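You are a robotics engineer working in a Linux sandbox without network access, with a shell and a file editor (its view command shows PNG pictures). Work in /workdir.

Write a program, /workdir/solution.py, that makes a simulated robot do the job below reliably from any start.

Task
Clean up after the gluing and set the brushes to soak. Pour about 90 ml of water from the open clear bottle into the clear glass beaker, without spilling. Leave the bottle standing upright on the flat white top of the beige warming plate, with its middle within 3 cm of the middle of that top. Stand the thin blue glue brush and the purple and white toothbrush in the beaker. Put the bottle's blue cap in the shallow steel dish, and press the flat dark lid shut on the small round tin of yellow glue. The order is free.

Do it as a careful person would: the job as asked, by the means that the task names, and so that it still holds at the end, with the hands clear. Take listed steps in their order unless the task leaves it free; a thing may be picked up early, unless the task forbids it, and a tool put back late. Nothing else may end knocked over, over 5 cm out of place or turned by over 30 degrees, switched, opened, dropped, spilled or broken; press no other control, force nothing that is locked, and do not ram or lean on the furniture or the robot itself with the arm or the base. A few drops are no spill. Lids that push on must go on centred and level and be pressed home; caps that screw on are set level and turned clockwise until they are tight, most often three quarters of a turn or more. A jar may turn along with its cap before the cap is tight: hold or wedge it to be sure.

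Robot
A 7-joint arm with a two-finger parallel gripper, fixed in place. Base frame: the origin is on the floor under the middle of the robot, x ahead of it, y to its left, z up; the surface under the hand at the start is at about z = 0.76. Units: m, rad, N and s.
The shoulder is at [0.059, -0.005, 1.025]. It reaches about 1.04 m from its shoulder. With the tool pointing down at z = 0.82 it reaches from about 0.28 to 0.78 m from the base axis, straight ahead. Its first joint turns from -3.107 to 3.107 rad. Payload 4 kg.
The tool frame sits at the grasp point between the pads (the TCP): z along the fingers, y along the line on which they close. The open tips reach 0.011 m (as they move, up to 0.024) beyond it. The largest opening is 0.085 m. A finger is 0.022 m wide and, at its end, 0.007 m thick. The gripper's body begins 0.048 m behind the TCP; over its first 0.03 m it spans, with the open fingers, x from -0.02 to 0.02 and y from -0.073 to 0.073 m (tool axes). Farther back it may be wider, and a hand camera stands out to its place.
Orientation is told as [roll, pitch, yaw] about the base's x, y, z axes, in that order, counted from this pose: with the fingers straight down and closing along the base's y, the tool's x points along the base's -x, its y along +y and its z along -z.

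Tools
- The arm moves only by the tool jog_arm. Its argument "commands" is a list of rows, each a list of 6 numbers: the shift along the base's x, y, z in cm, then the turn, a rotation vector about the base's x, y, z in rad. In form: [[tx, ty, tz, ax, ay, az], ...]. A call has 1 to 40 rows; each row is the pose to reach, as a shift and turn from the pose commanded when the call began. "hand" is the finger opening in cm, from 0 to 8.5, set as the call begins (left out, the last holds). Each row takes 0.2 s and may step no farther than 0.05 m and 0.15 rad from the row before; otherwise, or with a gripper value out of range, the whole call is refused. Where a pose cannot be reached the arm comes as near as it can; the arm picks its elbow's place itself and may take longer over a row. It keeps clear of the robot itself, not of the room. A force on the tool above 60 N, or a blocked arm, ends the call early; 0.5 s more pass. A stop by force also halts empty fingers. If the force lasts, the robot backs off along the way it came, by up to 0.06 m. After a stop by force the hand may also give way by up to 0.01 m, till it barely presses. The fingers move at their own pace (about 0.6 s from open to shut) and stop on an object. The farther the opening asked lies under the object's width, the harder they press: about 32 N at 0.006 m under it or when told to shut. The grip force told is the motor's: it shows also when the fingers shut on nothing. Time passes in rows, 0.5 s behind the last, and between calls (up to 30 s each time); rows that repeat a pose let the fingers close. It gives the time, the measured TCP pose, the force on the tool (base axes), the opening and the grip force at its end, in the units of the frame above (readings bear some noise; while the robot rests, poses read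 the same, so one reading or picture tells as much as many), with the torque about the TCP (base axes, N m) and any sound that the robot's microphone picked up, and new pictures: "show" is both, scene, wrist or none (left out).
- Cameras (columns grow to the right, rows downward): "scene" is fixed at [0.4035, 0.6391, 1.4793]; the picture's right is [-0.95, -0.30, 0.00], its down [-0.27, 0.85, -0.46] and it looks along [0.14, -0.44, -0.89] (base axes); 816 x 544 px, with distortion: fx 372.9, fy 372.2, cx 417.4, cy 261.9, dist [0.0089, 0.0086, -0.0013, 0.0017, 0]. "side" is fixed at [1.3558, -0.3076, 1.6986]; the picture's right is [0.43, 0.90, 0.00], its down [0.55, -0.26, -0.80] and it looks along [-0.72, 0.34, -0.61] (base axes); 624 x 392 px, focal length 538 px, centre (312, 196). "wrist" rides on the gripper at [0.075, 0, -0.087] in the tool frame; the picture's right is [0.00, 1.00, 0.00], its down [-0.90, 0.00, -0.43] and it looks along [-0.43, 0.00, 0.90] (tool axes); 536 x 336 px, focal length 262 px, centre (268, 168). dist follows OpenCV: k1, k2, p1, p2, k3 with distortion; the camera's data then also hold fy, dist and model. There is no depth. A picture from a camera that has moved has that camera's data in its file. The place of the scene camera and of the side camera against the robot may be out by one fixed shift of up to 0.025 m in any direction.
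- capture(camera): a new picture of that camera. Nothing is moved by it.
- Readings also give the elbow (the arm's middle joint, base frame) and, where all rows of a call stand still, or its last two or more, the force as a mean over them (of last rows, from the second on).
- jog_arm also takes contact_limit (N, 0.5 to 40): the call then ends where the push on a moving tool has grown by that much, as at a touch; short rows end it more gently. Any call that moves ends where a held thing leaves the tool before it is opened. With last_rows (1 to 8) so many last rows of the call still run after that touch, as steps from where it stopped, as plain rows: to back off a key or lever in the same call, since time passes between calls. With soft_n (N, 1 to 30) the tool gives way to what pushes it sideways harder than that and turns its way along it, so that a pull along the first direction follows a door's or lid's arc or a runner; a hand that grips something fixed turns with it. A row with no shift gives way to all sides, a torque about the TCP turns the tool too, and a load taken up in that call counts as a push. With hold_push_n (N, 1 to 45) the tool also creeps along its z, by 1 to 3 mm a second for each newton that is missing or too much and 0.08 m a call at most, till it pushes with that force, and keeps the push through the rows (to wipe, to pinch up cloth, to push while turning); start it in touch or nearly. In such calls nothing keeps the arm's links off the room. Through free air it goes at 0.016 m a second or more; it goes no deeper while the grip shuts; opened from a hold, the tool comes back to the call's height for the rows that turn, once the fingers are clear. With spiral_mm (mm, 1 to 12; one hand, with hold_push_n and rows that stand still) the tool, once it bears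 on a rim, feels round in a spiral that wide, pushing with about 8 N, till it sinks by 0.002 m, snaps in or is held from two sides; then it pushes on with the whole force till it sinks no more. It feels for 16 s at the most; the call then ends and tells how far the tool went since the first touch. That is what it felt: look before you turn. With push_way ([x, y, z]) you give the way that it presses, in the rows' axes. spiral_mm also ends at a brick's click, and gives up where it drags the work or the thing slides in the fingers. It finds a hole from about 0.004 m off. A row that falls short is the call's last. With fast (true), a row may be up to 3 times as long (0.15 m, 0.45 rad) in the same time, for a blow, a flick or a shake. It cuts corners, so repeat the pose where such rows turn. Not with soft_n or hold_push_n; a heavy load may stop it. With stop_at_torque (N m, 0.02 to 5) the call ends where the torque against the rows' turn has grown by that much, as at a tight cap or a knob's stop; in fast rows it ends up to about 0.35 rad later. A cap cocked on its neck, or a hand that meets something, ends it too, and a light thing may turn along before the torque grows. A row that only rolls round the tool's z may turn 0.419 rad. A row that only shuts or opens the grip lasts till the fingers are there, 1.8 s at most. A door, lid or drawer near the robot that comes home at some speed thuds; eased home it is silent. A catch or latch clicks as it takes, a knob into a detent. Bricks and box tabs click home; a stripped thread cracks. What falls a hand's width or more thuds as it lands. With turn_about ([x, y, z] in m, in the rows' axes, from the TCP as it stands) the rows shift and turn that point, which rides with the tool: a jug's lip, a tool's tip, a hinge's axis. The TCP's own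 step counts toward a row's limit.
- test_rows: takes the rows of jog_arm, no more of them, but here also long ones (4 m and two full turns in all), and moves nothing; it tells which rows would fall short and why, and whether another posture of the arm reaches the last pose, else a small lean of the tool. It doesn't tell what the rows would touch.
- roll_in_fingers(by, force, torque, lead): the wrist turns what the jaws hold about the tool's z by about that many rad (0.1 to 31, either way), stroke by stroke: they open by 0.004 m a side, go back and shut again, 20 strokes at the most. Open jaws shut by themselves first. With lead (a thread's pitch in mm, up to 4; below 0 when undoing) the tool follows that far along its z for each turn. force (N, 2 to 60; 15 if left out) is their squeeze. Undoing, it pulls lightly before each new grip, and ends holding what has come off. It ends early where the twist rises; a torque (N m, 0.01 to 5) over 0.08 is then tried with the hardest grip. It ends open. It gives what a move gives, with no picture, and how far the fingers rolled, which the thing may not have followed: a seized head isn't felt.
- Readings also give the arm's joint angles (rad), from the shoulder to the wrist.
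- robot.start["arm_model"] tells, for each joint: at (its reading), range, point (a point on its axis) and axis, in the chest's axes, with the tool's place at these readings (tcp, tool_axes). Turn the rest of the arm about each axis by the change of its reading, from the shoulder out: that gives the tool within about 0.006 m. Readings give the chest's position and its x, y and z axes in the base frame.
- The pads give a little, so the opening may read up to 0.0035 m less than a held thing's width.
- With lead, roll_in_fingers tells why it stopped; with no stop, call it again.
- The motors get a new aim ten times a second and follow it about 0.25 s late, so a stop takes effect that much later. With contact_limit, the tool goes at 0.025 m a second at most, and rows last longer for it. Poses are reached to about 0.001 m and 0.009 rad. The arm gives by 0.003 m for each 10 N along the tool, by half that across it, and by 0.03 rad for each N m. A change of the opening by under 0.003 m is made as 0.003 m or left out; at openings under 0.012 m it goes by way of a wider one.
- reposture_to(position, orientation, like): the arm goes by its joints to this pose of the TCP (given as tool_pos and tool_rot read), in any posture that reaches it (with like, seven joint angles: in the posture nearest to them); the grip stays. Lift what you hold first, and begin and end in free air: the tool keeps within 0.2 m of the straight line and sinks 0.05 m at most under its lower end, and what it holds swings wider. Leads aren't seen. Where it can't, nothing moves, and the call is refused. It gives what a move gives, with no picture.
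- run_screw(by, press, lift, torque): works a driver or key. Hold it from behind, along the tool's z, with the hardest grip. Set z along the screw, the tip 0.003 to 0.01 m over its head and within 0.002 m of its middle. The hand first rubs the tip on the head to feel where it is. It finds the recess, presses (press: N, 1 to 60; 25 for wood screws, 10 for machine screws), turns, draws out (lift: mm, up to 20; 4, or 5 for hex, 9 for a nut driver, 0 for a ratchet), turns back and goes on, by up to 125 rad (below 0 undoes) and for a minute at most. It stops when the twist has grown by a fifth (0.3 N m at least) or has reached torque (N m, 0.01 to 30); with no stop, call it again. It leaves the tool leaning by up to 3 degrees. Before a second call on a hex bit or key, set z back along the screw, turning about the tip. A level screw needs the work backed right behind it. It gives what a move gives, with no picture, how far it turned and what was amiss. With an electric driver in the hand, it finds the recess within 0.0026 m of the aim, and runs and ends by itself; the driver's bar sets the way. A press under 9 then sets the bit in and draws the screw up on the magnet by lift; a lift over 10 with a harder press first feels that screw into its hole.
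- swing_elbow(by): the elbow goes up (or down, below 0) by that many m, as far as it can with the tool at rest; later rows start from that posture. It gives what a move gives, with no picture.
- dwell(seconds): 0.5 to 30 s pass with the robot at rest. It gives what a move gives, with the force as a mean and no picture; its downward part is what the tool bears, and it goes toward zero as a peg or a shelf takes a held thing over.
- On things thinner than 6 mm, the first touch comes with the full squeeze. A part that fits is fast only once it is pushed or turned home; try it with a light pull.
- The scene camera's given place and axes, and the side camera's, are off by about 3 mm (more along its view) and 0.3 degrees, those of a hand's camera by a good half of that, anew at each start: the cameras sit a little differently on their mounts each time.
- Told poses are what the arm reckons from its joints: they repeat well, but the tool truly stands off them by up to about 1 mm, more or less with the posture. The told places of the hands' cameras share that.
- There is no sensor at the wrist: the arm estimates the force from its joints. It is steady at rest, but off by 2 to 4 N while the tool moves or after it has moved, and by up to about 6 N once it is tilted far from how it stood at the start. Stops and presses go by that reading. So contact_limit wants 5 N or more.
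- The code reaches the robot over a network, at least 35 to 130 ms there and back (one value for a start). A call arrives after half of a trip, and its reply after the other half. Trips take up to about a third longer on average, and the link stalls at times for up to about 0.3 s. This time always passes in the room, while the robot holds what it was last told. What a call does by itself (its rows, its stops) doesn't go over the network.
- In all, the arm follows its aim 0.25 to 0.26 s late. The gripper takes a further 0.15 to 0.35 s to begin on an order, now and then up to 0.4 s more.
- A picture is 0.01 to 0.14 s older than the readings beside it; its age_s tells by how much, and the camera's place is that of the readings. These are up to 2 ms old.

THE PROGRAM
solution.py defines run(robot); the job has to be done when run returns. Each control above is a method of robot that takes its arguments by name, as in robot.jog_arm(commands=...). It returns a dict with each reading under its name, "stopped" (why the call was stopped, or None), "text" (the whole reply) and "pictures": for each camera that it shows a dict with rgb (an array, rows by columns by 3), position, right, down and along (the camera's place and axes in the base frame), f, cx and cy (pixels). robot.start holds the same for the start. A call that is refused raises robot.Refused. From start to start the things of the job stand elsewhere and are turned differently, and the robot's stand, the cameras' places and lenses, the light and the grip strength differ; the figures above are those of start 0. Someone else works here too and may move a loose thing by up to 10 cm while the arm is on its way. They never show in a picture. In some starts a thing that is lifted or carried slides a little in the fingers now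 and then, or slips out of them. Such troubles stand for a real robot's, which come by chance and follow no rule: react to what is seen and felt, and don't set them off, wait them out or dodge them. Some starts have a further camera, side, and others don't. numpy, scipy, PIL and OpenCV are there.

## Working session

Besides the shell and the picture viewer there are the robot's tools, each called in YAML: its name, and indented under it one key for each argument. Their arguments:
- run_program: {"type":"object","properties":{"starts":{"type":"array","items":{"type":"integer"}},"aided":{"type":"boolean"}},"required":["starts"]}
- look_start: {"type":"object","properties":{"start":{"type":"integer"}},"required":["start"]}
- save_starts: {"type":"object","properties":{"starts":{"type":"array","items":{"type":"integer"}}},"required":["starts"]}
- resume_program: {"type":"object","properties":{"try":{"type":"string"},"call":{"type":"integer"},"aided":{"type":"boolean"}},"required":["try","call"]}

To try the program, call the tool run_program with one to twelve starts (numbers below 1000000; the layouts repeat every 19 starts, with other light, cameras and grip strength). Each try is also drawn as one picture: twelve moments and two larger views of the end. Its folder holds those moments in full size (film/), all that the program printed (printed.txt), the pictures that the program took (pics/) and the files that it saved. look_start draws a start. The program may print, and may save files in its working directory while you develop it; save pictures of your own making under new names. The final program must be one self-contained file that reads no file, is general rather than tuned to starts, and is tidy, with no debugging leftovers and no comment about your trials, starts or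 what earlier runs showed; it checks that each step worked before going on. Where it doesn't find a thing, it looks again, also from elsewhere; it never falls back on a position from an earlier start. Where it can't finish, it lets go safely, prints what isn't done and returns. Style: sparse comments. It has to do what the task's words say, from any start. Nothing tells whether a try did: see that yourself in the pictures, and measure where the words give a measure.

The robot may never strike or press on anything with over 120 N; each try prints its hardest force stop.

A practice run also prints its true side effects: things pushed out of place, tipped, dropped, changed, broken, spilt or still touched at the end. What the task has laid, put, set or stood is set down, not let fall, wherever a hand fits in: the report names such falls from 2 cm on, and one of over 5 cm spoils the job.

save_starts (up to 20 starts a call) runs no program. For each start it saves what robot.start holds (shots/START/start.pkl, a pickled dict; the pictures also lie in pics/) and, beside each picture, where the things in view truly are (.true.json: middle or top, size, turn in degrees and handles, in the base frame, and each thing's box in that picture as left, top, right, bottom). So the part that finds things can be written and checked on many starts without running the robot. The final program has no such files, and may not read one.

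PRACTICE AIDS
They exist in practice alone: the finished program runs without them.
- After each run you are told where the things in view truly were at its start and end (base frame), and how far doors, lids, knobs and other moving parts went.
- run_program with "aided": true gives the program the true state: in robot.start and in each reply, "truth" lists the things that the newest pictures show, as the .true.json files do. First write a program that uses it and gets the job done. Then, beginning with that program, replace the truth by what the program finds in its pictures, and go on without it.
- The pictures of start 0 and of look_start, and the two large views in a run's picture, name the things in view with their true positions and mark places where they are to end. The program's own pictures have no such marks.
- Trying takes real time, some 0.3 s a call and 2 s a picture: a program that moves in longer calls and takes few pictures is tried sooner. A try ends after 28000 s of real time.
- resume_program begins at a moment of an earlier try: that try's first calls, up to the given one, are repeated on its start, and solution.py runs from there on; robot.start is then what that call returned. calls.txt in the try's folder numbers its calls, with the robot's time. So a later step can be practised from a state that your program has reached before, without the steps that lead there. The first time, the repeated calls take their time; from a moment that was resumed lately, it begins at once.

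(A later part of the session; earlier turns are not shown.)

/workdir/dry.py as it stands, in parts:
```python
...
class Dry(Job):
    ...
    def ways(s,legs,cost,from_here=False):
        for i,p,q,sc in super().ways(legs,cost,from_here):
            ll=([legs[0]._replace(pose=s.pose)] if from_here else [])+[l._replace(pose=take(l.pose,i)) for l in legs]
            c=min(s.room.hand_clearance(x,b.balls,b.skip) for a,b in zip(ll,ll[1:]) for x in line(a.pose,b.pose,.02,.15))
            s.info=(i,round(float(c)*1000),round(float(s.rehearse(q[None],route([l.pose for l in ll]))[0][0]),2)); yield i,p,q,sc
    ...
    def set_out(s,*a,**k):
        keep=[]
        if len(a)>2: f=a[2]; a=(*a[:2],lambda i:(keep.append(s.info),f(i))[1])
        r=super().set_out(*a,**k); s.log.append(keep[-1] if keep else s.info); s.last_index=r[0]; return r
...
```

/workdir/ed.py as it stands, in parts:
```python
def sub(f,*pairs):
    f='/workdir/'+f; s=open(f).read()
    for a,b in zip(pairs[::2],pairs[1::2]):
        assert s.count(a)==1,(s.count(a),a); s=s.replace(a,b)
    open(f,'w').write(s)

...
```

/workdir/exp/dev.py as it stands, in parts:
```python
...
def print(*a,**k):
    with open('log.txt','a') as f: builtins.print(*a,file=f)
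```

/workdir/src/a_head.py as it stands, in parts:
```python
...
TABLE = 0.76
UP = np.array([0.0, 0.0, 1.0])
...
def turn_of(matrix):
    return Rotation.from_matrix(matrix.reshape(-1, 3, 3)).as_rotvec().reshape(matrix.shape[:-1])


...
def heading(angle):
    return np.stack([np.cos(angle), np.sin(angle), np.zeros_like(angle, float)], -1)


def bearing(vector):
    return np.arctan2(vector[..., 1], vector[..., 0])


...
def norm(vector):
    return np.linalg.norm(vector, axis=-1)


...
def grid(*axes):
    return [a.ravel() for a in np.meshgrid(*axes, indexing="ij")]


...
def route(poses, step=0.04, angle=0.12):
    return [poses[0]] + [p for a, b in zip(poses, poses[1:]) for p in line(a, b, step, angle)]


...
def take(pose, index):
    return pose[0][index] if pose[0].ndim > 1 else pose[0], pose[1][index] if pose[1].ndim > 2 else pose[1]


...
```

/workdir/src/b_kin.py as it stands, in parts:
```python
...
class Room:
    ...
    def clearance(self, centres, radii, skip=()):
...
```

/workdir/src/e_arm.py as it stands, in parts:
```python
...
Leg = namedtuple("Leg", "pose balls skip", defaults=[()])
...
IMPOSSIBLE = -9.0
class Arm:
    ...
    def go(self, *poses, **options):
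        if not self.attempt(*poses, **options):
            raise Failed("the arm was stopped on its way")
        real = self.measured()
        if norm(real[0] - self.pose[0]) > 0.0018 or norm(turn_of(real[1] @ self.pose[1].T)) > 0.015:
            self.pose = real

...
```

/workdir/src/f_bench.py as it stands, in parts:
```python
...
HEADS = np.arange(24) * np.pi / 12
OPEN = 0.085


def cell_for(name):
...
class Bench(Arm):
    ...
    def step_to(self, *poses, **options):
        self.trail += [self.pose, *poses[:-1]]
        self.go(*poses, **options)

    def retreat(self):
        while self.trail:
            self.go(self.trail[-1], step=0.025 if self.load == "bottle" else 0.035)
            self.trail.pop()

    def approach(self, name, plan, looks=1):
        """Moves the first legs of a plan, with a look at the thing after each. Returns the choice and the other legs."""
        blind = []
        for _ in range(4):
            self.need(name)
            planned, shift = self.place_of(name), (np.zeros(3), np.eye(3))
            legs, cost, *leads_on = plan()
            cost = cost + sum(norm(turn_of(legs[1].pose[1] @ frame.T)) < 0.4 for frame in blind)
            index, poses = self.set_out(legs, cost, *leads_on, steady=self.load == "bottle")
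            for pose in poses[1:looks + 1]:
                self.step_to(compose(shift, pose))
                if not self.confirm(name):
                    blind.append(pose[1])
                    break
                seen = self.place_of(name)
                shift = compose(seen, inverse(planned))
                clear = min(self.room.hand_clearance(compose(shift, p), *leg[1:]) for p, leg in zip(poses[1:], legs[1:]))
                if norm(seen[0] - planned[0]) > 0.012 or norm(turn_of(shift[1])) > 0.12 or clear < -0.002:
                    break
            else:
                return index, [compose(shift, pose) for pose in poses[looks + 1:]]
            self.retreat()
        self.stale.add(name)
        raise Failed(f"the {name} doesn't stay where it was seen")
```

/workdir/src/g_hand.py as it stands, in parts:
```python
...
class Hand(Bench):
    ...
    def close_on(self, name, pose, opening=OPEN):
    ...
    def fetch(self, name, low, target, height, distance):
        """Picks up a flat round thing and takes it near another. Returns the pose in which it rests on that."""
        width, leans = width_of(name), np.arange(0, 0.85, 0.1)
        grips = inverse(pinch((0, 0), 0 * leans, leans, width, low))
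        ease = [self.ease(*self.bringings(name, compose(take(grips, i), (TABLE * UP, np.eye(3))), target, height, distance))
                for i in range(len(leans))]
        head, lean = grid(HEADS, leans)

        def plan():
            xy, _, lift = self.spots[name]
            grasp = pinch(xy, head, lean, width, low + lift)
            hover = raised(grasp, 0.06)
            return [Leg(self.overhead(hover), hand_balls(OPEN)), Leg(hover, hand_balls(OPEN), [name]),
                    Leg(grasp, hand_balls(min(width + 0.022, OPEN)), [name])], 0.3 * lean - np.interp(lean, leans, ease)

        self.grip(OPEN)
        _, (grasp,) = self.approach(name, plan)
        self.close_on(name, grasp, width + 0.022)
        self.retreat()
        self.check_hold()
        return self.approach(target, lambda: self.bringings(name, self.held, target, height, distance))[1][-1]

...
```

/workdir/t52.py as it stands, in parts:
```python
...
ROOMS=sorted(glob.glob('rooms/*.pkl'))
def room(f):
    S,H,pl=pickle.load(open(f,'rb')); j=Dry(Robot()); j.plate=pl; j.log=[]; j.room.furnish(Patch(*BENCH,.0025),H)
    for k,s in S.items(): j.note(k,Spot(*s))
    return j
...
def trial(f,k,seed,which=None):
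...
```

```bash
cd /workdir && cat src/d_find.py
```

```text
# ---------------------------------------------------------------- finding things

def ramp(value, low, high):
    return np.clip((value - low) / (high - low), 0, 1)


def blue(r, g, b):
    return ramp((b - g) / (b + 30), 0.08, 0.24) * ramp(g - r, -5, 5)


def purple(r, g, b):
    return ramp((np.minimum(r, b) - g) / (b + 30), 0.05, 0.18) * ramp(b - r, -10, 10)


def yellow(r, g, b):
    return ramp((g - b) / (g + 30), 0.12, 0.26)


def dull(r, g, b):
    return ramp((np.maximum(r, b) - np.minimum(r, b)) / (g + 30), 0.26, 0.16) * ramp(g, 200, 140)


def beige(r, g, b):
    return ramp((g - b) / (g + 30), 0.02, 0.06) * ramp(np.abs(r - g) / (g + 30), 0.12, 0.07) * ramp(g, 70, 110)


def white(r, g, b):
    return ramp(np.abs(r - b) / (g + 30), 0.16, 0.1) * ramp(g, 90, 130) * (1 - beige(r, g, b))


Round = namedtuple("Round", "radius height rings colour least")
Stick = namedtuple("Stick", "length handle width colour")

# Rings are (radius, height, weight). Lengths of a stick count from the end of its handle.
ROUND = {
    "pot": Round(0.041, 0.098, [(0.0395, 0.095, 0.6), (0.0405, 0.005, 0.4)], None, 0.42),
    "dispenser": Round(0.03, 0.093, [(0.0235, 0.089, 1.0)], None, 0.5),
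    "cap": Round(0.0235, 0.026, [(0.0235, 0.026, 1.0)], blue, 0.35),
    "tin": Round(0.03, 0.02, [(0.028, 0.018, 1.0)], yellow, 0.35),
    "lid": Round(0.0315, 0.008, [(0.0318, 0.0065, 1.0)], dull, 0.4),
    "dish": Round(0.051, 0.028, [(0.0505, 0.026, 0.5), (0.042, 0.008, 0.5)], None, 0.35),
    "bottle": Round(0.035, 0.136, [(0.0155, 0.136, 0.3), (0.0184, 0.136, 0.3), (0.034, 0.088, 0.25), (0.0175, 0.112, 0.15)],
                    None, 0.3),
    "beaker": Round(0.037, 0.095, [(0.0335, 0.094, 0.75), (0.033, 0.001, 0.25)], None, 0.22),
}
STICK = {"glue brush": Stick(0.138, 0.1, 0.011, blue), "toothbrush": Stick(0.181, 0.104, 0.013, purple)}
MOUTH = (0.0155, 0.0184)
PLATE_HALF, PLATE_HEIGHT = (0.1, 0.055), 0.074


def colour_map(views, patch, colour, height):
    """How much of the colour the views agree on at each cell of a level plane."""
    total, count = np.zeros(patch.shape, np.float32), np.zeros(patch.shape, np.float32)
    for view in views:
        total += view.flat(colour(*np.moveaxis(view.rgb, -1, 0)) * view.free, patch, height)
        count += view.flat(view.free, patch, height)
    return total / np.maximum(count, 0.5)


def round_score(views, patch, kind, lift=0.0, coloured=True):
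    score = 0
    for radius, height, weight in kind.rings:
        total, count = ring_votes(views, patch, radius, height + lift)
        score = score + weight * total / np.maximum(count + min(0.15 * (len(views) - 1), 0.7), 0.75)
    if kind.colour and coloured:
        disc = np.ones((int(1.2 * kind.radius / patch.cell),) * 2, np.float32)
        score = score * ramp(spread(colour_map(views, patch, kind.colour, kind.height + lift), disc / disc.size), -0.1, 0.5)
    return score


def bar_kernel(cell, angle, inner, outer):
    """Mean over a turned rectangle, and over the frame between it and a larger one."""
    size = int(np.hypot(*outer) / cell) + 2
    x, y = np.mgrid[-size:size + 1, -size:size + 1] * cell
    u, v = np.abs(x * np.cos(angle) + y * np.sin(angle)), np.abs(y * np.cos(angle) - x * np.sin(angle))
    core, whole = (ramp(a - u, -cell / 2, cell / 2) * ramp(b - v, -cell / 2, cell / 2) for a, b in (inner, outer))
    return (core / core.sum()).astype(np.float32), ((whole - core) / (whole - core).sum()).astype(np.float32)


def best_bar(patch, inside, around, inner, outer, angles):
    found = []
    for angle in angles:
        core, frame = bar_kernel(patch.cell, angle, inner, outer)
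        xy, score = patch.peak(spread(inside, core) + spread(around, frame))
        found.append((score, angle, xy))
    return max(found, key=lambda f: f[0])


def find_bar(views, patch, maps, inner, outer):
    """Score, angle and middle of a rectangle: first roughly, then on a finer grid."""
    _, angle, xy = best_bar(patch, *maps(patch), inner, outer, np.arange(0, np.pi, 0.09))
    near = Patch.around(xy, outer[0] + 0.02, patch.cell / 2)
    return best_bar(near, *maps(near), inner, outer, angle + np.arange(-0.07, 0.071, 0.01))


def find_stick(views, patch, kind, before=0.0):
    """Score, end of the handle and the bearing from there to the bristles (as `before` if the ends aren't in view)."""
    def maps(where):
        share = colour_map(views, where, kind.colour, 0.008)
        bridge = cv2.getStructuringElement(cv2.MORPH_ELLIPSE, (int(0.005 / where.cell) * 2 + 1,) * 2)
        return cv2.morphologyEx(share, cv2.MORPH_CLOSE, bridge), -share

    inner = np.array([kind.handle, kind.width]) / 2
    score, angle, xy = find_bar(views, patch, maps, inner, inner + [0.01, 0.006])

    def neck_contrast(way):
        along, across = np.meshgrid(inner[0] + np.arange(0.004, 0.036, 0.002), [0, -0.012, 0.012])
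        points = at_height(xy, 0.008) + along[..., None] * heading(way) + across[..., None] * heading(way + np.pi / 2)
        colours = [v.at(v.rgb, points) for v in views if v.at(v.free, points).min() > 0.5]
        return np.median([np.minimum(norm(c[0] - c[1]), norm(c[0] - c[2])).mean() for c in colours]) if colours else np.nan

    ends = np.array([neck_contrast(angle), neck_contrast(angle + np.pi)])
    angle += np.pi * (np.cos(angle - before) < 0 if np.isnan(ends).any() else np.argmax(ends))
    return score, xy - inner[0] * heading(angle)[:2], angle


def find_standing(views, xy, kind):
    """Score and points along a stick that stands in the beaker at `xy` and leans on its rim."""
    way, aside, back = grid(np.arange(72) * np.pi / 36, np.linspace(-0.024, 0.024, 7), [-0.01, 0.0, 0.01, 0.02, 0.028])
    inside = np.hypot(aside, back) < 0.03
    tip = (at_height(xy, 0.005) + aside[:, None] * heading(way + np.pi / 2) - back[:, None] * heading(way))[inside]
    axis = unit(at_height(xy, 0.097) + 0.029 * heading(way[inside]) - tip)
    points = tip[:, None] + np.linspace(0, kind.length, 24)[:, None] * axis[:, None]
    handle = points[:, int(24 * (1 - kind.handle / kind.length)) + 1:]
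    total = 0
    for view in views:
        share = cv2.morphologyEx(kind.colour(*np.moveaxis(view.rgb, -1, 0)), cv2.MORPH_CLOSE, np.ones((7, 7)))
        total = total + view.at(cv2.GaussianBlur(share, (0, 0), 2.0), handle).mean(1)
    return total.max() / len(views), points[np.argmax(total)]


def find_plate(views, patch):
    def maps(where):
        return [0.5 * colour_map(views, where, colour, PLATE_HEIGHT) for colour in (white, beige)]

    return find_bar(views, patch, maps, np.array(PLATE_HALF), np.array(PLATE_HALF) + 0.01)


def height_map(views, patch, tallest=0.2):
    """Height at which the views agree on the texture of each cell, unless its rays are better explained elsewhere."""
    textures = []
    for view in views:
        grey = np.log(view.rgb.mean(-1) + 20)
        detail = cv2.GaussianBlur(grey, (0, 0), 1.0) - cv2.GaussianBlur(grey, (0, 0), 3.0)
        free = cv2.erode(view.free, np.ones((7, 7)))
        detail = detail / np.sqrt(cv2.GaussianBlur(detail ** 2, (0, 0), 3.0) + 0.035 ** 2) * free
        textures.append(np.dstack([detail, detail ** 2, free]))
    best, heights = np.zeros(patch.shape, np.float32), np.zeros(patch.shape, np.float32)
    for height in np.arange(0, tallest, 0.004):
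        total, power, count = cv2.split(sum(v.flat(t, patch, height) for v, t in zip(views, textures)))
        pairs, square = (cv2.GaussianBlur(a, (0, 0), 2.0) for a in (total ** 2 - power, count * (count - 1)))
        agreement = pairs / (square + 5)
        heights[agreement > best] = height
        best = np.maximum(best, agreement)
    sure = best > 0.2
    points, score, votes = np.c_[patch.places()[sure], TABLE + heights[sure]], best[sure], np.zeros(sure.sum())
    for view in views:
        column, row = np.round(view.pixels(points)).astype(int).T
        inside = (column >= 0) & (column < view.free.shape[1]) & (row >= 0) & (row < view.free.shape[0])
        pixel, strongest = (row[inside], column[inside]), np.zeros_like(view.free)
        np.maximum.at(strongest, pixel, score[inside])
        first = score[inside] > 0.7 * cv2.dilate(strongest, np.ones((5, 5)))[pixel]
        votes[inside] += view.free[pixel] * (first - 0.5)
    sure[sure] = votes > 0
    return heights * sure


def find_wall(views, patch, heights):
    """Middle, facing, half length and top of the tall straight board, followed along its top for as long as its colour lasts."""
    points, tops = patch.places()[heights > 0.14], heights[heights > 0.14]
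    if len(points) < 60:
        return None
    trials = [(a, np.histogram(points @ heading(a)[:2], np.arange(-1.5, 1.5, 0.004))) for a in np.arange(-1.57, 1.57, 0.02)]
    angle, (counts, edges) = max(trials, key=lambda t: ndimage.uniform_filter1d(t[1][0] * 1.0, 3).max())
    across, along = heading(angle)[:2], heading(angle + np.pi / 2)[:2]
    offset = edges[np.argmax(ndimage.uniform_filter1d(counts * 1.0, 3))] + 0.002
    own = np.abs(points @ across - offset) < 0.012
    offset -= np.sign(offset) * 0.006
    top, sure = np.median(tops[own]), points[own] @ along
    steps = np.arange(-1.0, 1.0, 0.005)
    line_points = np.c_[offset * across + steps[:, None] * along, np.full(len(steps), TABLE + top - 0.008)]
    colours = np.array([v.at(v.rgb, line_points) for v in views]) + 10
    seen = np.array([v.at(v.free, line_points) > 0.99 for v in views])
    hues = colours / colours.sum(-1, keepdims=True)
    known = np.abs(steps[:, None] - sure).min(1) < 0.005
    alike = (norm(hues - np.median(hues[seen & known], 0)) < 0.05) & seen
    goes_on = ndimage.uniform_filter1d((alike.sum(0) + 0.1) / (seen.sum(0) + 0.1), 7) > 0.5
    parts, _ = ndimage.label(goes_on | known)
    span = steps[np.isin(parts, parts[np.searchsorted(steps, np.percentile(sure, [10, 30, 50, 70, 90]))]) & (parts > 0)]
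    return offset * across + (span.min() + span.max()) / 2 * along, angle, np.ptp(span) / 2, top


def filled(heights, cell, bridge):
    """Closes the outlines in a height map to solid shapes and drops specks."""
    solid, link = np.zeros_like(heights), np.ones((int(bridge / cell),) * 2)
    for level in np.arange(0.014, heights.max(), 0.008):
        tall = heights > level
        parts, _ = ndimage.label(cv2.dilate(tall.astype(np.uint8), link))
        for n, box in enumerate(ndimage.find_objects(parts), 1):
            cells = np.argwhere(tall[box] & (parts[box] == n)) + [box[0].start, box[1].start]
            if len(cells) * cell ** 2 > 6e-5:
                cv2.fillConvexPoly(solid, cv2.convexHull(cells[:, ::-1].astype(np.int32)), float(level) + 0.006)
    return solid


def fixtures(views, patch, movable, near):
    """Heights of all that stands about, but for the `movable` circles. The board is sought at x under `near`."""
    heights, places = height_map(views, patch), patch.places()
    apart = np.min([norm(places - xy) - radius for xy, radius in movable], 0)
    heights[apart < 0.012] = 0
    wall = find_wall(views, patch, heights * (places[..., 0] < near))
    if wall is None:
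        return filled(heights, patch.cell, 0.02)
    middle, angle, half, top = wall
    ahead, aside = (places - middle) @ heading(angle)[:2], np.abs((places - middle) @ heading(angle + np.pi / 2)[:2])
    board = (ahead < 0.006) & (ahead > -0.03) & (aside < half + 0.015)
    sockets = (ahead > 0) & (ahead < 0.042) & (aside < half - 0.015)
    plugs = filled(np.minimum(heights, top) * sockets * (ahead > 0.012), patch.cell, 0.005)
    return np.max([filled(heights * (ahead > 0.045), patch.cell, 0.02), board * (top + 0.028), plugs,
                   sockets * (apart > 0.04) * (top - 0.02)], 0)


# ---------------------------------------------------------------- close measuring

def circle(radius, height, count=48):
    return radius * heading(np.arange(count) * 2 * np.pi / count) + height * UP


def placed(pose, points):
    return pose[0] + points @ pose[1].T


def silhouette(view, pose, radius, height):
    """Outline of a low cylinder: its foot where the wall faces the camera, else its top."""
    foot = placed(pose, circle(radius, 0.0, 72))
    facing = ((foot - pose[0]) * (view.position - foot)).sum(-1) > 0
    return foot + np.where(facing, 0.0, height)[:, None] * pose[1][:, 2]


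def normals(curve):
    return unit(np.gradient(curve, axis=-2))[..., ::-1] * [1, -1]


def trace(view, outline, spreads, reaches):
    """Offsets, each about within its spread, that lay curves on edges; and the share of the curves that do."""
    offsets, share = np.zeros(len(spreads)), 0.0
    for reach in reaches:
        pixels = view.pixels(outline(offsets))
        normal = normals(pixels)
        steps = np.arange(-reach, reach + 0.01, 0.2)
        samples = pixels[..., None, :] + steps[:, None] * normal[..., None, :]
        step = 0.8 * normal[..., None, :]
        edge = norm(view.sample(view.rgb, samples + step) - view.sample(view.rgb, samples - step))
        edge = ndimage.gaussian_filter1d(ndimage.uniform_filter1d(edge, 3, -2), 3.0, -1)
        goal = (pixels * normal).sum(-1) + steps[edge.argmax(-1)]
        seen = view.sample(view.free, samples).min(-1) > 0.99
        weight = seen * ramp(edge.max(-1) - edge.min(-1), 2, 14)

        def misses(trial):
            return (view.pixels(outline(trial)) * normal).sum(-1) - goal

        offsets = optimize.least_squares(lambda t: np.r_[(weight * misses(t)).ravel(), 0.5 * t / spreads], offsets,
                                         x_scale=spreads, loss="cauchy", f_scale=0.12 * reach + 0.2).x
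        share = ((weight > 0.2) & (np.abs(misses(offsets)) < 0.8)).sum() / max(seen.sum(), 20)
    return offsets, share


def lock_on(view, outline, trials):
    """The trial whose outline lies best on edges."""
    pixels = view.pixels(np.array([outline(trial) for trial in trials]))
    step, soft = 3 * normals(pixels), cv2.GaussianBlur(view.rgb, (0, 0), 1.5)
    edge = ramp(norm(view.sample(soft, pixels + step) - view.sample(soft, pixels - step)), 3, 25)
    return trials[np.argmax((edge * view.sample(view.free, pixels)).reshape(len(trials), -1).sum(1))]


def mount_error(views):
    """How far the camera sits off its told place, in the tool's axes, by the edges of the pads in the mean of the views."""
    picture, pose, gap = views[0].shot
    mean = View(dict(picture, rgb=np.mean([view.rgb for view in views], 0)), pose, gap)
    mean.free[:] = 1
    ends = np.array([[(7, 0.1, 0), (-7, 0.1, 0)], [(-11, 0.1, -5), (-11, 0.1, -34)], [(10.9, 1.55, -4), (10.9, 1.55, -34)],
                     [(10.9, 6.75, -12), (10.9, 6.75, -34)], [(10.9, 2.5, -37.4), (10.9, 5.8, -37.4)]]) / 1000
    edges = np.linspace(ends[:, 0], ends[:, 1], 16, axis=1) + [0, gap / 2, tip_reach(gap)]

    def outline(offsets):
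        return placed(pose, np.r_[edges, edges * [1, -1, 1]] - offsets @ CAMERA_AXES)

    aside = np.linspace(-0.005, 0.005, 11)
    rough = lock_on(mean, outline, np.stack(grid(aside, aside, np.linspace(-0.012, 0.012, 13)), -1))
    more, share = trace(mean, lambda o: outline(rough + o), np.array([0.003, 0.003, 0.006]), (3, 2, 1.6))
    return (rough + more) @ CAMERA_AXES * (share > 0.6)


def fit_lid(view, tool, held):
    """How the lid truly sits in the fingers; None if it isn't seen."""
    def outline(offsets):
        return silhouette(view, compose(tool, (held[0] + offsets, held[1])), *ROUND["lid"][:2])

    shifts = np.stack(grid(np.linspace(-0.02, 0.02, 21), [0.0], np.linspace(-0.014, 0.014, 15)), -1)
    fits = []
    for rough in np.zeros(3), lock_on(view, outline, shifts):
        more, share = trace(view, lambda o: outline(rough + o), np.array([0.003, 0.001, 0.002]), (6, 4, 2, 1.6))
        fits.append((share - 5 * norm(rough + more), rough + more))
    merit, offsets = max(fits, key=lambda f: f[0])
    return (held[0] + offsets, held[1]) if merit > 0.4 else None


def fit_bottle(view, tool, held):
    """How the bottle sits in the fingers after a slide, by the dark ring of its mouth; None if no slide is seen."""
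    mouth = placed(held, ROUND["bottle"].height * UP)
    grey = np.log(cv2.GaussianBlur(view.rgb.mean(-1), (0, 0), 1.0) + 10)

    def rings(offsets, radii):
        points = np.concatenate([circle(radius, 0.0) for radius in radii]) @ flipped(about_y(offsets[..., 3]) @ held[1])
        points = placed(tool, points + (mouth + offsets[..., :3] @ CAMERA_AXES)[..., None, :])
        return points.reshape(offsets.shape[:-1] + (len(radii), -1, 3))

    def merit(trials, margin):
        levels = view.at(grey, rings(trials, np.add.outer(MOUTH, [-margin, margin]).ravel()))
        darkness = np.tanh((levels[:, [0, 3]] - levels[:, [1, 2]]) / 0.15).mean((1, 2))
        at_pads = trials[:, :3] @ CAMERA_AXES + mouth - about_y(trials[:, 3]) @ mouth
        return darkness - 8 * norm(at_pads) - 0.15 * np.abs(trials[:, 3])

    along, across, aside, angle = grid(np.arange(-10, 4) * 0.003, np.arange(-3, 4) * 0.004, [-0.001, 0, 0.001],
                                       np.arange(-40, 26) * 0.018)
    axes = np.array([held[1][:, 2], np.cross([0, 1, 0], held[1][:, 2]), [0, 1, 0]])
    trials = np.c_[(about_y(angle) @ mouth - mouth + np.c_[along, across, aside] @ axes) @ CAMERA_AXES.T, angle]
    trials = trials[np.argsort(-merit(trials, 0.0008))[:8]]
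    steps = np.array([0.001, 0.001, 0.003, 0.1]) * np.stack(grid(*[np.arange(-2, 3)] * 4), -1)
    for scale, margin in (0.4, 0.0005), (0.15, 0.0003):
        trials = (trials[:, None] + scale * steps).reshape(-1, 4)
        trials = trials[np.argsort(-merit(trials, margin))[:3]]
    more, _ = trace(view, lambda o: rings(trials[0] + o, MOUTH), np.array([0.001, 0.001, 0.002, 0.05]), (2.4, 1.6))
    offsets = trials[0] + more
    shift, spin = offsets[:3] @ CAMERA_AXES, about_y(offsets[3])
    moved, still = merit(np.array([offsets, np.zeros(4)]), 0.0005)
    if moved < max(0.3, still + 0.1) or norm(np.cross(shift, unit(mouth - CAMERA_AT))) < 0.002:
        return None
    return mouth + shift + spin @ (held[0] - mouth), spin @ held[1]


def fit_ring(view, xy, radius, height):
    """Middle of a level ring, more exactly."""
    offsets, share = trace(view, lambda o: at_height(xy + o[:2], 0.0) + circle(radius + o[2], height, 72),
                           np.full(3, 0.002), (2.4, 1.6, 1.6))
    return xy + offsets[:2] if share > 0.4 else xy


# ---------------------------------------------------------------- water

BORE, BEAKER_FLOOR = 0.0326, 0.003
LIP = np.array([0.018, 0.0, 0.136])
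TILTS = np.arange(0.7, 1.91, 0.01)


def volume_left(tilt):
    """The ml that the bottle keeps at this tilt."""
    x, z = grid(np.arange(-0.03275, 0.033, 0.0005), np.arange(0.00325, 0.136, 0.0005))
    width = 2 * np.sqrt(np.maximum(np.interp(z, [0.088, 0.112], [0.033, 0.0155]) ** 2 - x ** 2, 0))
    weir = max(h * np.cos(tilt) - 0.0155 * np.sin(tilt) for h in (0.112, 0.136)) + 0.001
    return 0.25 * (width * ramp(weir - z * np.cos(tilt) + x * np.sin(tilt), -0.0005, 0.0005)).sum()


VOLUMES = np.array([volume_left(tilt) for tilt in TILTS])


def tilt_for(left):
    return float(np.interp(-left, -VOLUMES, TILTS))


def bottle_over(xy, head, tilt):
    """Pose of the bottle with its lip over the middle of the beaker and its wall clear of the rim."""
    down = np.linspace(0, LIP[2], 273)
    out = np.interp(down, [0.024, 0.048], [0.002, 0.017])
    spare = np.interp(tilt, [0.6, 1.3], [0.022, 0.0])
    over = down * np.sin(tilt) - out * np.cos(tilt) < 0.044 + spare
    drop = max((down * np.cos(tilt) + out * np.sin(tilt))[over].max(), 0.007)
    frame = about_z(head) @ about_y(tilt)
    return at_height(xy, ROUND["beaker"].height + drop + 0.008 + spare) - apply(frame, LIP), frame


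def stirring(first, second, lip):
    """How far the change between two views below the lip stands out from their noise."""
    change = norm(cv2.GaussianBlur(second.rgb - first.rgb, (0, 0), 1.5))
    aside = unit(np.cross(lip - first.position, UP))
    across, down = np.meshgrid(np.linspace(-0.008, 0.008, 41), np.linspace(-0.001, 0.03, 61))
    near = first.at(change, lip + across[..., None] * aside - down[..., None] * UP)
    return np.percentile(near, 97) / (np.median(change) + 0.5)


def rim_seen(view, xy):
    """True if the beaker's rim, or the part of it that is in view, lies there."""
    patch = Patch.around(xy, 0.042, 0.001)
    total, count = ring_votes([view], patch, *ROUND["beaker"].rings[0][:2])
    return (total / np.maximum(count, 0.25))[norm(patch.places() - xy) < 0.007].max() > 0.35


def gauge(before, after, xy, least):
    """The ml in the beaker, by how far up its far wall the picture has changed since it held `least`."""
    amounts = np.arange(least, 180.0, 0.5)
    angles = bearing(at_height(xy, 0.0) - after.position) + np.linspace(-0.9, 0.9, 61)
    points = at_height(xy, BEAKER_FLOOR + amounts * 1e-6 / (np.pi * BORE ** 2))[:, None] + (BORE + 0.0007) * heading(angles)
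    old = before.rgb * np.median((after.rgb + 5) / (before.rgb + 5), (0, 1))
    change = norm(ndimage.gaussian_filter(after.at(after.rgb, points) - before.at(old, points), (1, 1.5, 0), mode="nearest"))
    texture = before.at(cv2.GaussianBlur(norm(cv2.morphologyEx(old, cv2.MORPH_GRADIENT, np.ones((3, 3)))), (0, 0), 1.0), points)
    trust = 1 / (1 + (texture / 40) ** 2)
    wet = (trust * (ramp(change - 0.15 * texture, 4, 14) - 0.5)).sum(1) / (trust.sum(1) + 3)
    return float(amounts[np.argmax(np.cumsum(wet))])
```

```bash
cd /workdir && cat t52.py fake.py dry.py ed.py b.sh build.sh sm.py; ls rooms | head -50; cat exp/e8.py exp/r_close.py
```

```text
"""t52.py seed count [things]: dry runs on real surveyed rooms with one thing moved"""
exec(open('dry.py').read())
ROOMS=sorted(glob.glob('rooms/*.pkl'))
def room(f):
    S,H,pl=pickle.load(open(f,'rb')); j=Dry(Robot()); j.plate=pl; j.log=[]; j.room.furnish(Patch(*BENCH,.0025),H)
    for k,s in S.items(): j.note(k,Spot(*s))
    return j
def shove(j,k,rng):
    home=j.spots[k]; ground=list(j.ground)
    for _ in range(60):
        s=Spot(home.xy+rng.uniform(.04,.1)*heading(rng.uniform(0,6.3))[:2],home.angle+(k in STICK)*rng.uniform(-.5,.5)); j.ground=list(ground); j.note(k,s)
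        c=np.array([[*xy,TABLE+.008] for xy,r,_ in j.room.cylinders[k]]); r=np.array([r for _,r,_ in j.room.cylinders[k]])
        if min(j.room.clearance(c[i:i+1],r[i],[k]) for i in range(len(c)))>.008 and (c[:,0]-r).min()>j.plate[0]-.315: return
    j.note(k,home)
STEPS={'bottle':'wp','beaker':'wpgt','cap':'c','dish':'c','tin':'l','lid':'l','glue brush':'g','toothbrush':'gt'}
def trial(f,k,seed,which=None):
    j=room(f); rng=np.random.default_rng(seed)
    if k: shove(j,k,rng)
    steps=dict(w=(j.pour,()),p=(j.park_bottle,()),c=(j.stow_cap,()),l=(j.shut_tin,()),g=(j.soak,('glue brush',)),t=(j.soak,('toothbrush',)))
    which=which or STEPS[k]; out=[]; bad=False; where=k and (j.spots[k].xy-j.plate).round(3)
    if 'w' not in which: j.note('bottle',Spot(j.plate,0,.074))
    if 'c' not in which and 'w' not in which: j.note('cap',Spot(j.spots['dish'].xy,0,.008))
    for c in which:
        fn,a=steps[c]
        for lee in (0,.003,.006):
            j.log=[]; j.room.leeway=lee
            try: fn(*a); out.append(f"{c}{'+'*int(lee/.003)}{min(x[1] for x in j.log)-int(lee*1000)}"); break
            except Failed as e:
                n=len(j.log)
                try: j.recover()
                except Exception as x: out.append(f'RECOVER {x!r}')
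                j.stale.clear()
        else: out.append(f'{c} FAIL@{n}'); bad=True
    return f"{f[6:-4]}(L{int(f[6:-4])%19}) {k} {seed} {where} "+' '.join(out)
if __name__=='__main__':
    seed,count=int(sys.argv[1]),int(sys.argv[2]); names=sys.argv[3].split(',') if len(sys.argv)>3 else list(STEPS)
    if names==['none']:
        for f in ROOMS[seed::4]: print(trial(f,None,0,'wpclgt'),flush=True)
    else:
      for n in range(seed,seed+count):
        rng=np.random.default_rng(n); print(trial(ROOMS[rng.integers(len(ROOMS))],names[n%len(names)],n),flush=True)
"""Offline dry run: a kinematic stand-in for the robot; the things are where the scan says."""
import sys,pickle,glob,json,traceback,time,numpy as np
src=''.join(open(f).read() for f in sorted(glob.glob('/workdir/src/[a-z]_*.py')))
exec(compile(src,'all','exec'))
START=pickle.load(open('/workdir/shots/0/start.pkl','rb'))
class Robot:
    class Refused(Exception): pass
    def __init__(s):
        s.start=START; s.k=Kinematics(START); s.q=np.array(START['joint angles']); s.gap=.085; s.t=0; s.width=0
        p,r,_,_=s.k.forward(s.q[None]); s.pose=(p[0],r[0])
    def reply(s,stopped=None):
        return {'tool_pos':s.pose[0],'tool_rot':Rotation.from_matrix(s.pose[1]@TOOL_DOWN).as_euler('xyz'),'joint angles':s.q,'finger_gap':s.gap,'finger_force':30,'stopped':stopped,'text':'','t':s.t}
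    def jog_arm(s,commands,hand=None,**o):
        p0,r0=s.pose
        if hand is not None: s.gap=max(hand/100,s.width)
        for c in commands:
            s.pose=(p0+np.array(c[:3])/100,turn(np.array(c[3:]))@r0); q,e,_=s.k.track(s.q[None],s.pose); s.q=q[0]; s.t+=.2
            if e[0]>.003 or s.k.slack(s.q)<0: print('   SHORT',e,s.q.round(2)); return s.reply('short')
        return s.reply()
    def reposture_to(s,position,orientation,like):
        s.pose=(np.array(position),Rotation.from_euler('xyz',orientation).as_matrix()@TOOL_DOWN); s.q=np.array(like); s.t+=3; return s.reply()
    def dwell(s,seconds): s.t+=seconds; return s.reply()
exec(open('/workdir/fake.py').read())
import lib,os
if not os.path.exists('fix.pkl'):
    V,T=lib.scan(lib.SCANS[5]); P=Patch(*BENCH,.0025); pl=np.array(T['plate']['centre'][:2])
    mv=[(T[k]['centre'][:2],ROUND[k].radius) for k in ROUND]+[(np.array(T[k]['centre'][:2])+s*heading(np.radians(T[k]['yaw']))[:2],.007) for k in STICK for s in np.linspace(-.5,.5,12)*STICK[k].length]
    H=fixtures(V,P,mv,pl[0]-.15); rel=P.places()-pl
    H[rel[...,0]<-.24]=0; H[(rel[...,0]<-.291)&(rel[...,0]>-.327)&(rel[...,1]<.293)&(rel[...,1]>-.43)]=.176
    for dy in (.23,.03,-.24): H[(rel[...,0]<-.258)&(rel[...,0]>=-.291)&(abs(rel[...,1]-dy)<.024)]=.132
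    pickle.dump((H,pl),open('fix.pkl','wb'))
H0,PL0=pickle.load(open('fix.pkl','rb'))
rel=Patch(*BENCH,.0025).places()-PL0-[.063,.51]
H0[np.abs(rel).max(-1)<.06]=0
def layout(n):
    T={}
    for f in glob.glob(f'shots/{n}/pics/*.true.json'):
        d=json.load(open(f))
        for x in (d if isinstance(d,list) else d.get('things',d)): T[x['name']]=x
    pl=np.array(T['warming plate'].get('centre',T['warming plate'].get('top'))[:2]); S={'pot':Spot(pl+[.058,.318]),'dispenser':Spot(pl+[.063,.51]),'lid':Spot(pl+[-.047,.32])}
    for k,v in lib.NAMES.items():
        if v in T and k!='plate':
            c=np.array(T[v]['centre'][:2]); a=np.radians(T[v]['yaw'])
            S[k]=Spot(c-STICK[k].length/2*heading(a)[:2],a) if k in STICK else Spot(c)
    return pl,S
class Dry(Job):
    def look(s): return None
    def confirm(s,n): return True
    def close_on(s,n,*a):
        s.robot.width=STICK[n].width if n in STICK else 2*ROUND[n].radius; super().close_on(n,*a)
    def release(s,*a): s.robot.width=0; super().release(*a)
    def ways(s,legs,cost,from_here=False):
        for i,p,q,sc in super().ways(legs,cost,from_here):
            ll=([legs[0]._replace(pose=s.pose)] if from_here else [])+[l._replace(pose=take(l.pose,i)) for l in legs]
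            c=min(s.room.hand_clearance(x,b.balls,b.skip) for a,b in zip(ll,ll[1:]) for x in line(a.pose,b.pose,.02,.15))
            s.info=(i,round(float(c)*1000),round(float(s.rehearse(q[None],route([l.pose for l in ll]))[0][0]),2)); yield i,p,q,sc
    def refit(s,v): pass
    def press_lid(s): pass
    def fit(s): pass
    def inspect(s,p): super().inspect(p)
    def set_out(s,*a,**k):
        keep=[]
        if len(a)>2: f=a[2]; a=(*a[:2],lambda i:(keep.append(s.info),f(i))[1])
        r=super().set_out(*a,**k); s.log.append(keep[-1] if keep else s.info); s.last_index=r[0]; return r
    def watch(s): pass
    def flowing(s): return s.carried()[1][2,2]<.1
def make(n,rng=None,cls=Dry):
    pl,S=layout(n); j=cls(Robot()); j.plate=pl; j.log=[]; P=Patch(*BENCH,.0025)
    H=ndimage.shift(H0,np.round((pl-PL0)/P.cell),order=0); j.room.furnish(P,H)
    for k,s in S.items(): j.note(k,s)
    if rng is not None:
        for k in rng.permutation([k for k in S if k not in('pot','dispenser')]):
            for _ in range(30):
                s=Spot(S[k].xy+rng.uniform(.04,.1)*heading(rng.uniform(0,6.3))[:2],S[k].angle+(k in STICK)*rng.uniform(-.5,.5)); j.note(k,s)
                c=np.array([[*xy,TABLE+.008] for xy,r,_ in j.room.cylinders[k]]); r=np.array([r for _,r,_ in j.room.cylinders[k]])
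                if min(j.room.clearance(c[i:i+1]+[[0,0,0]],r[i],[k]) for i in range(len(c)))>.012 and (c[:,0]-r).min()>pl[0]-.315: break
            else: j.note(k,S[k])
    return j

def gauge(*a): return 90.
def fit_ring(v,xy,*a): return xy
def sub(f,*pairs):
    f='/workdir/'+f; s=open(f).read()
    for a,b in zip(pairs[::2],pairs[1::2]):
        assert s.count(a)==1,(s.count(a),a); s=s.replace(a,b)
    open(f,'w').write(s)

def cut(f,a,b,new):
    """replace from marker a up to (not including) marker b"""
    s=open('/workdir/'+f).read(); assert s.count(a)==1,a; i=s.index(a); k=s.index(b,i) if b else len(s); open('/workdir/'+f,'w').write(s[:i]+new+s[k:])
#!/bin/bash
cd /workdir; ./build.sh src/[a-z]_*.py exp/dev.py exp/e8.py "$@"
#!/bin/bash
cd /workdir; cat "$@" > solution.py; python3 -m py_compile solution.py && echo built
"""sm.py RUN: one short summary per start"""
import sys,re,glob
for f in sorted(glob.glob(f'/workdir/runs/{sys.argv[1]}_start*/log.txt'),key=lambda f:int(f.split('start')[1].split('/')[0])):
    t=open(f).read().replace('np.float64',''); s=int(f.split('start')[1].split('/')[0])
    g=re.findall(r'gauge \d+ (\S+)',t); st=[float(x) for x in re.findall(r'stirring \d+ (\S+)',t)]
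    print(s,f'L{s%19}','G',' '.join(g),'| stir',max([x for x in st if x<=5.5] or [0]),[x for x in st if x>5.5],'| F',min(re.findall(r'find_standing \d+ (\S+)',t) or ['-']),'| lid',t.count('refit') and len(re.findall(r'detect \d+ tin 1 ',t)),'snap'*('snap' in t),'press'*bool(re.search(r'detect \d+ lid 1 True.*\n(?!  got)(?:  plan.*\n)?  jog.*None',t)),'| grip',(re.findall(r'got bottle \S+ \S+ (\S+)',t) or ['-'])[0],re.findall(r'mount_error \d+ (.*)',t)[-1:])
    for l in t.split('\n'):
        m=re.search(r'refit \d+ (True|False) \[(.*)\] \[(.*)\]',l); d=re.match(r'  detect .* moved (\d+) ',l)
        if re.match(r'[a-z ]+: |Not done|Traceback|\w+Error',l) or 'left the tool' in l or 'thud' in l or 'stopped' in l and 'force on the tool changed' not in l or 'refused' in l or re.match(r'  detect .*False False',l) or m and (m[1]=='False' or max(abs(float(x)) for x in m[2].split())>3) or d and int(d[1])>9:
            print('    ',re.sub(r' to \[.*?\]| F \[.*?\]','',l)[:150])
114.pkl
115.pkl
116.pkl
117.pkl
118.pkl
119.pkl
120.pkl
121.pkl
122.pkl
123.pkl
124.pkl
125.pkl
126.pkl
127.pkl
128.pkl
129.pkl
130.pkl
131.pkl
132.pkl
134.pkl
138.pkl
50000.pkl
50001.pkl
50002.pkl
50003.pkl
50004.pkl
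50005.pkl
50006.pkl
50007.pkl
50008.pkl
50009.pkl
50010.pkl
50011.pkl
import traceback, inspect
def tpose(t):
    return {k:(np.round(v,4).tolist() if not isinstance(v,str) else v) for k,v in t.items() if k not in('name','box','size','handles') and v is not None and not isinstance(v,dict)}
class Dev(Job):
    def look(self):
        r=self.robot.capture(camera='wrist'); pic=r['pictures']['wrist']
        tag='/'.join(f.function for f in inspect.stack()[1:6] if f.function not in('look_past_load','run','<module>','approach','tried','work'))
        LOG.append(dict(tag=tag,cam='wrist',pic=pic,pose=self.measured(),gap=self.gap,truth=r.get('truth'),load=self.load,held=self.held,spots={k:tuple(v) for k,v in self.spots.items()},t=r.get('t',self.last['t'])))
        if self.load and r.get('truth'):
            t=tb(r['truth'],NAMES[self.load]); c=self.carried()
            mid=placed(c,np.array([STICK[self.load].length/2,0,0]) if self.load in STICK else UP*ROUND[self.load].height/2)
            if t and 'centre' in t and (self.load!='bottle' or norm(np.array(t['centre'])-mid)>.003): print('  held',len(LOG)-1,self.load,'true-exp (tool mm)',(1000*(np.array(t['centre'])-mid)@self.measured()[1]).round(1),round(self.gap,4),self.last['finger_force'])
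        return View(pic,self.measured(),self.gap,self.mount)
    def detect(self,name,views,patch,margin=0.,lift=0.):
        old=self.spots.get(name)
        ok=super().detect(name,views,patch,margin,lift)
        if len(views)<10 or not ok:
            t=tb(LOG[-1]['truth'] or [],NAMES[name]); s=self.spots.get(name)
            mid=s and (s.xy+(STICK[name].length/2*heading(s.angle)[:2] if name in STICK else 0))
            print('  detect',len(LOG)-1,name,len(views),bool(ok),ok and mid.round(4),'moved',ok and old and round(1000*norm(s.xy-old.xy)),'err',ok and t and (1000*(mid-t['centre'][:2])).round(1))
        return ok
    def refit(self,view):
        old=self.held; super().refit(view); c=UP*ROUND[self.load].height
        if old is not self.held or self.load=='lid': print('  refit',len(LOG)-1,old is not self.held,(1000*(placed(self.held,c)-placed(old,c))).round(1),turn_of(self.held[1]@old[1].T).round(3))
    def follow(self,poses,**o):
        ok=super().follow(poses,**o)
        if not ok or 'heard' in self.last['text'] or 'contact_limit' in o and self.load: print('  jog',self.last['t'],'to',poses[-1][0].round(4),'at',self.last['tool_pos'],'load z',self.load and self.carried()[0][2].round(4),'F',self.last['force'],self.gap,self.last['finger_force'],(self.last['stopped'] or '')[:60],self.last['text'].partition('heard')[2][:30].split('\n')[0])
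        return ok
    def reposture(self,pose,q):
        try: ok=super().reposture(pose,q)
        except Failed: print('  reposture stopped',self.last['t'],self.last['tool_pos'],self.gap,self.last['stopped'][:60],self.last['text'].partition('heard')[2][:30].split('\n')[0]); raise
        if not ok or 'heard' in self.last['text']: print('  refused',pose[0].round(2),q.round(2),brief(self.last)[-200:])
        return ok
    def set_out(self,*a,**k):
        t0=time.process_time(); i,p=super().set_out(*a,**k)
        print('  plan',self.last['t'],i,'q',self.joints.round(1),[np.round(v[0],3) for v in self.rehearse(self.joints[None],route(p))],round(time.process_time()-t0,1)); return i,p
    def close_on(self,name,*a):
        super().close_on(name,*a); print('  got',name,self.last['t'],self.gap,self.last['finger_force'])
    def tilt(self,head,a,b,pace):
        super().tilt(head,a,b,pace); print('  tilt',self.last['t'],round(np.degrees(b),1),'left',self.left,'poured',self.poured)
    def tried(self,action,title):
        print(title,getattr(action,'__name__',None) or action.func.__name__,self.last['t']); r=super().tried(action,title); print('  ->',r); return r
def logged(f,n=lambda r:r):
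    def g(*a,**k):
        r=f(*a,**k); print('  ',f.__name__,len(LOG)-1,n(r)); return r
    return g
stirring=logged(stirring,lambda r:round(r,1)); mount_error=logged(mount_error,lambda r:(1000*r@CAMERA_AXES.T).round(1)); gauge=logged(gauge,lambda r:np.round(r,2)); find_standing=logged(find_standing,lambda r:round(r[0],2))
NAMES=dict(bottle='rinse bottle',beaker='lab beaker',cap='cap',dish='screw dish',tin='tin of ultraviolet glue',lid='glue tin lid',pot='tool pot',plate='warming plate')
NAMES.update({'glue brush':'glue brush','toothbrush':'toothbrush'})
Job=Dev; real_run=run
def run(robot):
    try: real_run(robot)
    except Exception: print(traceback.format_exc()); builtins.print('CRASH')
    save(); builtins.print(open('log.txt').read().split('\n')[-2])
class Dev2(Job):
    def park_bottle(self):
        super().park_bottle()
        xy=self.spots['beaker'].xy
        head,dep,dist=grid(HEADS,[.3,.4,.5],[.19,.22])
        pose=sighting(hand_frame(head+np.pi,-(np.pi/2-dep-CAMERA_TILT)),at_height(xy,.03),dist[:,None])
        legs=[Leg(self.overhead(pose),hand_balls(OPEN)),Leg(pose,hand_balls(OPEN))]; cost=1.0*dep
        for k in range(2):
            try: i,(_,p)=self.set_out(legs,cost)
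            except NoWay: return
            self.step_to(p); self.closeup(); self.retreat(); cost=cost+np.maximum(1.2-np.abs(wrap(head-head[i])),0)
    def closeup(self): self.look()
Job=Dev2
```

```bash
cd /workdir && rm -rf bak/src_020 && cp -r src bak/src_020 && cat > /tmp/e1.py <<'EOF'
from ed import *
sub('src/f_bench.py',
'''    def approach(self, name, plan, looks=1):
''','''    def carry_low(self, legs, cost):
        """Sets out from here on a low way, round the tall things, in place of the first leg. Goes up if there is none."""
        scores = np.full(len(cost), IMPOSSIBLE)
        for index, _, _, score in self.ways(legs, cost):
            scores[index] = score
        swing = norm(turn_of(legs[1].pose[1] @ self.pose[1].T))
        index, aside, rise = grid(np.flatnonzero((scores > scores.max() - 0.3) & (swing < 2.8)), np.arange(-3, 4) * 0.06, RISES)
        wide, legs = legs[0].balls + [0, 0, 0, 0.01], [leg._replace(pose=take(leg.pose, index)) for leg in legs[1:]]
        across = (legs[0].pose[0] - self.pose[0]) * [1, 1, 0]
        first = self.pose[0] + aside[:, None] * heading(bearing(across) + np.pi / 2) + rise[:, None] * UP
        beneath = np.linspace(first, first + across, 12, axis=1) * [1, 1, 0] + (TABLE + 0.05) * UP
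        cost = 4 * rise + np.abs(aside) + 0.5 * (self.room.clearance(beneath, 0.02) < 0) - scores[index]
        detour = [Leg((first, self.pose[1]), wide), Leg((first + across, legs[0].pose[1]), wide)]
        for choice, poses, _, _ in self.ways(detour + legs, cost, from_here=True):
            for pose in poses[:2]:
                self.step_to(pose, step=0.025)
            return index[choice], poses[1:]
        return self.retreat()

    def approach(self, name, plan, looks=1):
''',
'''            index, poses = self.set_out(legs, cost, *leads_on, steady=self.load == "bottle")
''','''            low = self.carry_low(legs, cost) if self.trail else None
            index, poses = low or self.set_out(legs, cost, *leads_on, steady=self.load == "bottle")
''',
'OPEN = 0.085\n','OPEN = 0.085\nRISES = [0.0, 0.05, 0.11]\n')
sub('src/g_hand.py','''        self.close_on(name, grasp, width + 0.022)
        self.retreat()
''','''        self.close_on(name, grasp, width + 0.022)
        self.go(self.trail.pop(), step=0.015)
''')
EOF
PYTHONPATH=. python3 /tmp/e1.py
cat > t60.py <<'EOF'
"""t60.py k: dry runs of cap and lid, reporting the low way"""
exec(open('t52.py').read().split("if __name__")[0])
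old=Dry.carry_low
def cl(s,legs,cost):
    t=time.process_time(); p0=s.pose; n=len(s.trail); r=old(s,legs,cost)
    if r is None: s.rep.append('HIGH'); return r
    first=s.trail[-1]; d=first[0]-p0[0]
    pts=np.array([p for p,_ in route([p0,first,s.pose,r[1][1]],.01)])
    s.rep.append(f"aside {norm(d[:2]):.2f} rise {d[2]:.2f} swing {norm(turn_of(s.pose[1]@p0[1].T)):.1f} pot {norm(pts[:,:2]-s.spots['pot'].xy).min():.2f} beaker {norm(pts[:,:2]-s.spots['beaker'].xy).min():.2f} {s.info[1:]} {time.process_time()-t:.1f}s"); return r
Dry.carry_low=cl
seen=set()
for f in ROOMS:
    L=int(f[6:-4])%19
    if L in seen or L%2!=int(sys.argv[1]): continue
    seen.add(L); Dry.rep=[]
    print(trial(f,None,0,'cl'),'|',' | '.join(Dry.rep),flush=True)
EOF
(python3 t60.py 0 > o1.txt 2>&1 &) ; python3 t60.py 1 > o2.txt 2>&1; sleep 20; cat o1.txt o2.txt
```

```text
114(L0) None 0 None c30 l22 | aside 0.00 rise 0.00 swing 0.3 pot 0.23 beaker 0.10 (22, 0.83) 2.2s | aside 0.12 rise 0.00 swing 0.8 pot 0.09 beaker 0.19 (16, 0.63) 1.9s
116(L2) None 0 None c32 l24 | aside 0.00 rise 0.00 swing 0.3 pot 0.22 beaker 0.11 (22, 0.62) 2.0s | aside 0.06 rise 0.05 swing 1.8 pot 0.10 beaker 0.19 (15, 0.58) 2.1s
118(L4) None 0 None c33 l21 | aside 0.00 rise 0.00 swing 2.1 pot 0.19 beaker 0.12 (22, 0.42) 1.9s | aside 0.06 rise 0.05 swing 1.0 pot 0.10 beaker 0.18 (16, 0.71) 2.0s
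120(L6) None 0 None c33 l24 | aside 0.00 rise 0.00 swing 0.8 pot 0.25 beaker 0.24 (22, 0.55) 1.9s | aside 0.06 rise 0.11 swing 2.4 pot 0.11 beaker 0.42 (22, 0.32) 0.8s
122(L8) None 0 None c32 l27 | aside 0.00 rise 0.00 swing 2.1 pot 0.23 beaker 0.11 (22, 0.44) 1.9s | aside 0.18 rise 0.05 swing 1.0 pot 0.11 beaker 0.10 (27, 0.36) 1.7s
124(L10) None 0 None c34 l19 | aside 0.00 rise 0.00 swing 2.6 pot 0.20 beaker 0.18 (22, 0.79) 2.0s | aside 0.12 rise 0.00 swing 0.3 pot 0.10 beaker 0.28 (15, 0.51) 2.1s
126(L12) None 0 None c27 l20 | aside 0.00 rise 0.00 swing 2.1 pot 0.20 beaker 0.13 (22, 0.61) 1.9s | HIGH
128(L14) None 0 None c33 l18 | aside 0.00 rise 0.00 swing 0.3 pot 0.24 beaker 0.23 (22, 0.41) 2.0s | aside 0.18 rise 0.05 swing 1.6 pot 0.11 beaker 0.22 (26, 0.41) 1.6s
130(L16) None 0 None c16 l21 | aside 0.00 rise 0.00 swing 1.3 pot 0.20 beaker 0.17 (22, 0.7) 1.9s | aside 0.06 rise 0.05 swing 1.6 pot 0.10 beaker 0.23 (14, 0.52) 1.2s
132(L18) None 0 None c26 l5 | aside 0.00 rise 0.00 swing 0.0 pot 0.24 beaker 0.11 (22, 0.66) 2.0s | aside 0.06 rise 0.05 swing 0.8 pot 0.11 beaker 0.16 (9, 0.5) 0.9s
115(L1) None 0 None c26 l22 | aside 0.00 rise 0.00 swing 0.3 pot 0.26 beaker 0.14 (22, 0.68) 2.2s | aside 0.12 rise 0.05 swing 1.0 pot 0.11 beaker 0.21 (24, 0.53) 1.1s
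117(L3) None 0 None c24 l23 | aside 0.00 rise 0.00 swing 0.3 pot 0.24 beaker 0.13 (22, 0.69) 2.1s | aside 0.06 rise 0.05 swing 1.3 pot 0.11 beaker 0.24 (25, 0.49) 1.6s
119(L5) None 0 None c25 l1 | aside 0.00 rise 0.00 swing 2.1 pot 0.16 beaker 0.17 (22, 0.86) 2.1s | aside 0.18 rise 0.05 swing 1.8 pot 0.11 beaker 0.07 (6, 0.54) 0.5s
121(L7) None 0 None c26 l26 | aside 0.00 rise 0.00 swing 0.8 pot 0.20 beaker 0.16 (22, 0.5) 2.0s | aside 0.00 rise 0.11 swing 1.6 pot 0.07 beaker 0.23 (20, 0.46) 2.0s
123(L9) None 0 None c23 l10 | aside 0.00 rise 0.00 swing 2.4 pot 0.22 beaker 0.15 (22, 0.42) 1.9s | aside 0.06 rise 0.00 swing 0.3 pot 0.10 beaker 0.29 (12, 0.66) 1.8s
125(L11) None 0 None c28 l25 | aside 0.00 rise 0.00 swing 2.6 pot 0.19 beaker 0.18 (22, 0.76) 2.0s | aside 0.12 rise 0.00 swing 2.4 pot 0.11 beaker 0.25 (15, 0.41) 2.1s
127(L13) None 0 None c28 l20 | aside 0.00 rise 0.00 swing 1.6 pot 0.24 beaker 0.11 (22, 0.65) 1.9s | aside 0.12 rise 0.00 swing 0.5 pot 0.11 beaker 0.26 (16, 0.5) 1.8s
129(L15) None 0 None c26 l23 | aside 0.00 rise 0.00 swing 1.3 pot 0.21 beaker 0.14 (22, 0.75) 1.8s | aside 0.06 rise 0.05 swing 1.6 pot 0.10 beaker 0.21 (14, 0.51) 1.2s
131(L17) None 0 None c24 l19 | aside 0.00 rise 0.00 swing 1.0 pot 0.24 beaker 0.22 (22, 0.85) 1.9s | aside 0.06 rise 0.00 swing 2.4 pot 0.11 beaker 0.39 (18, 0.48) 0.8s
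```

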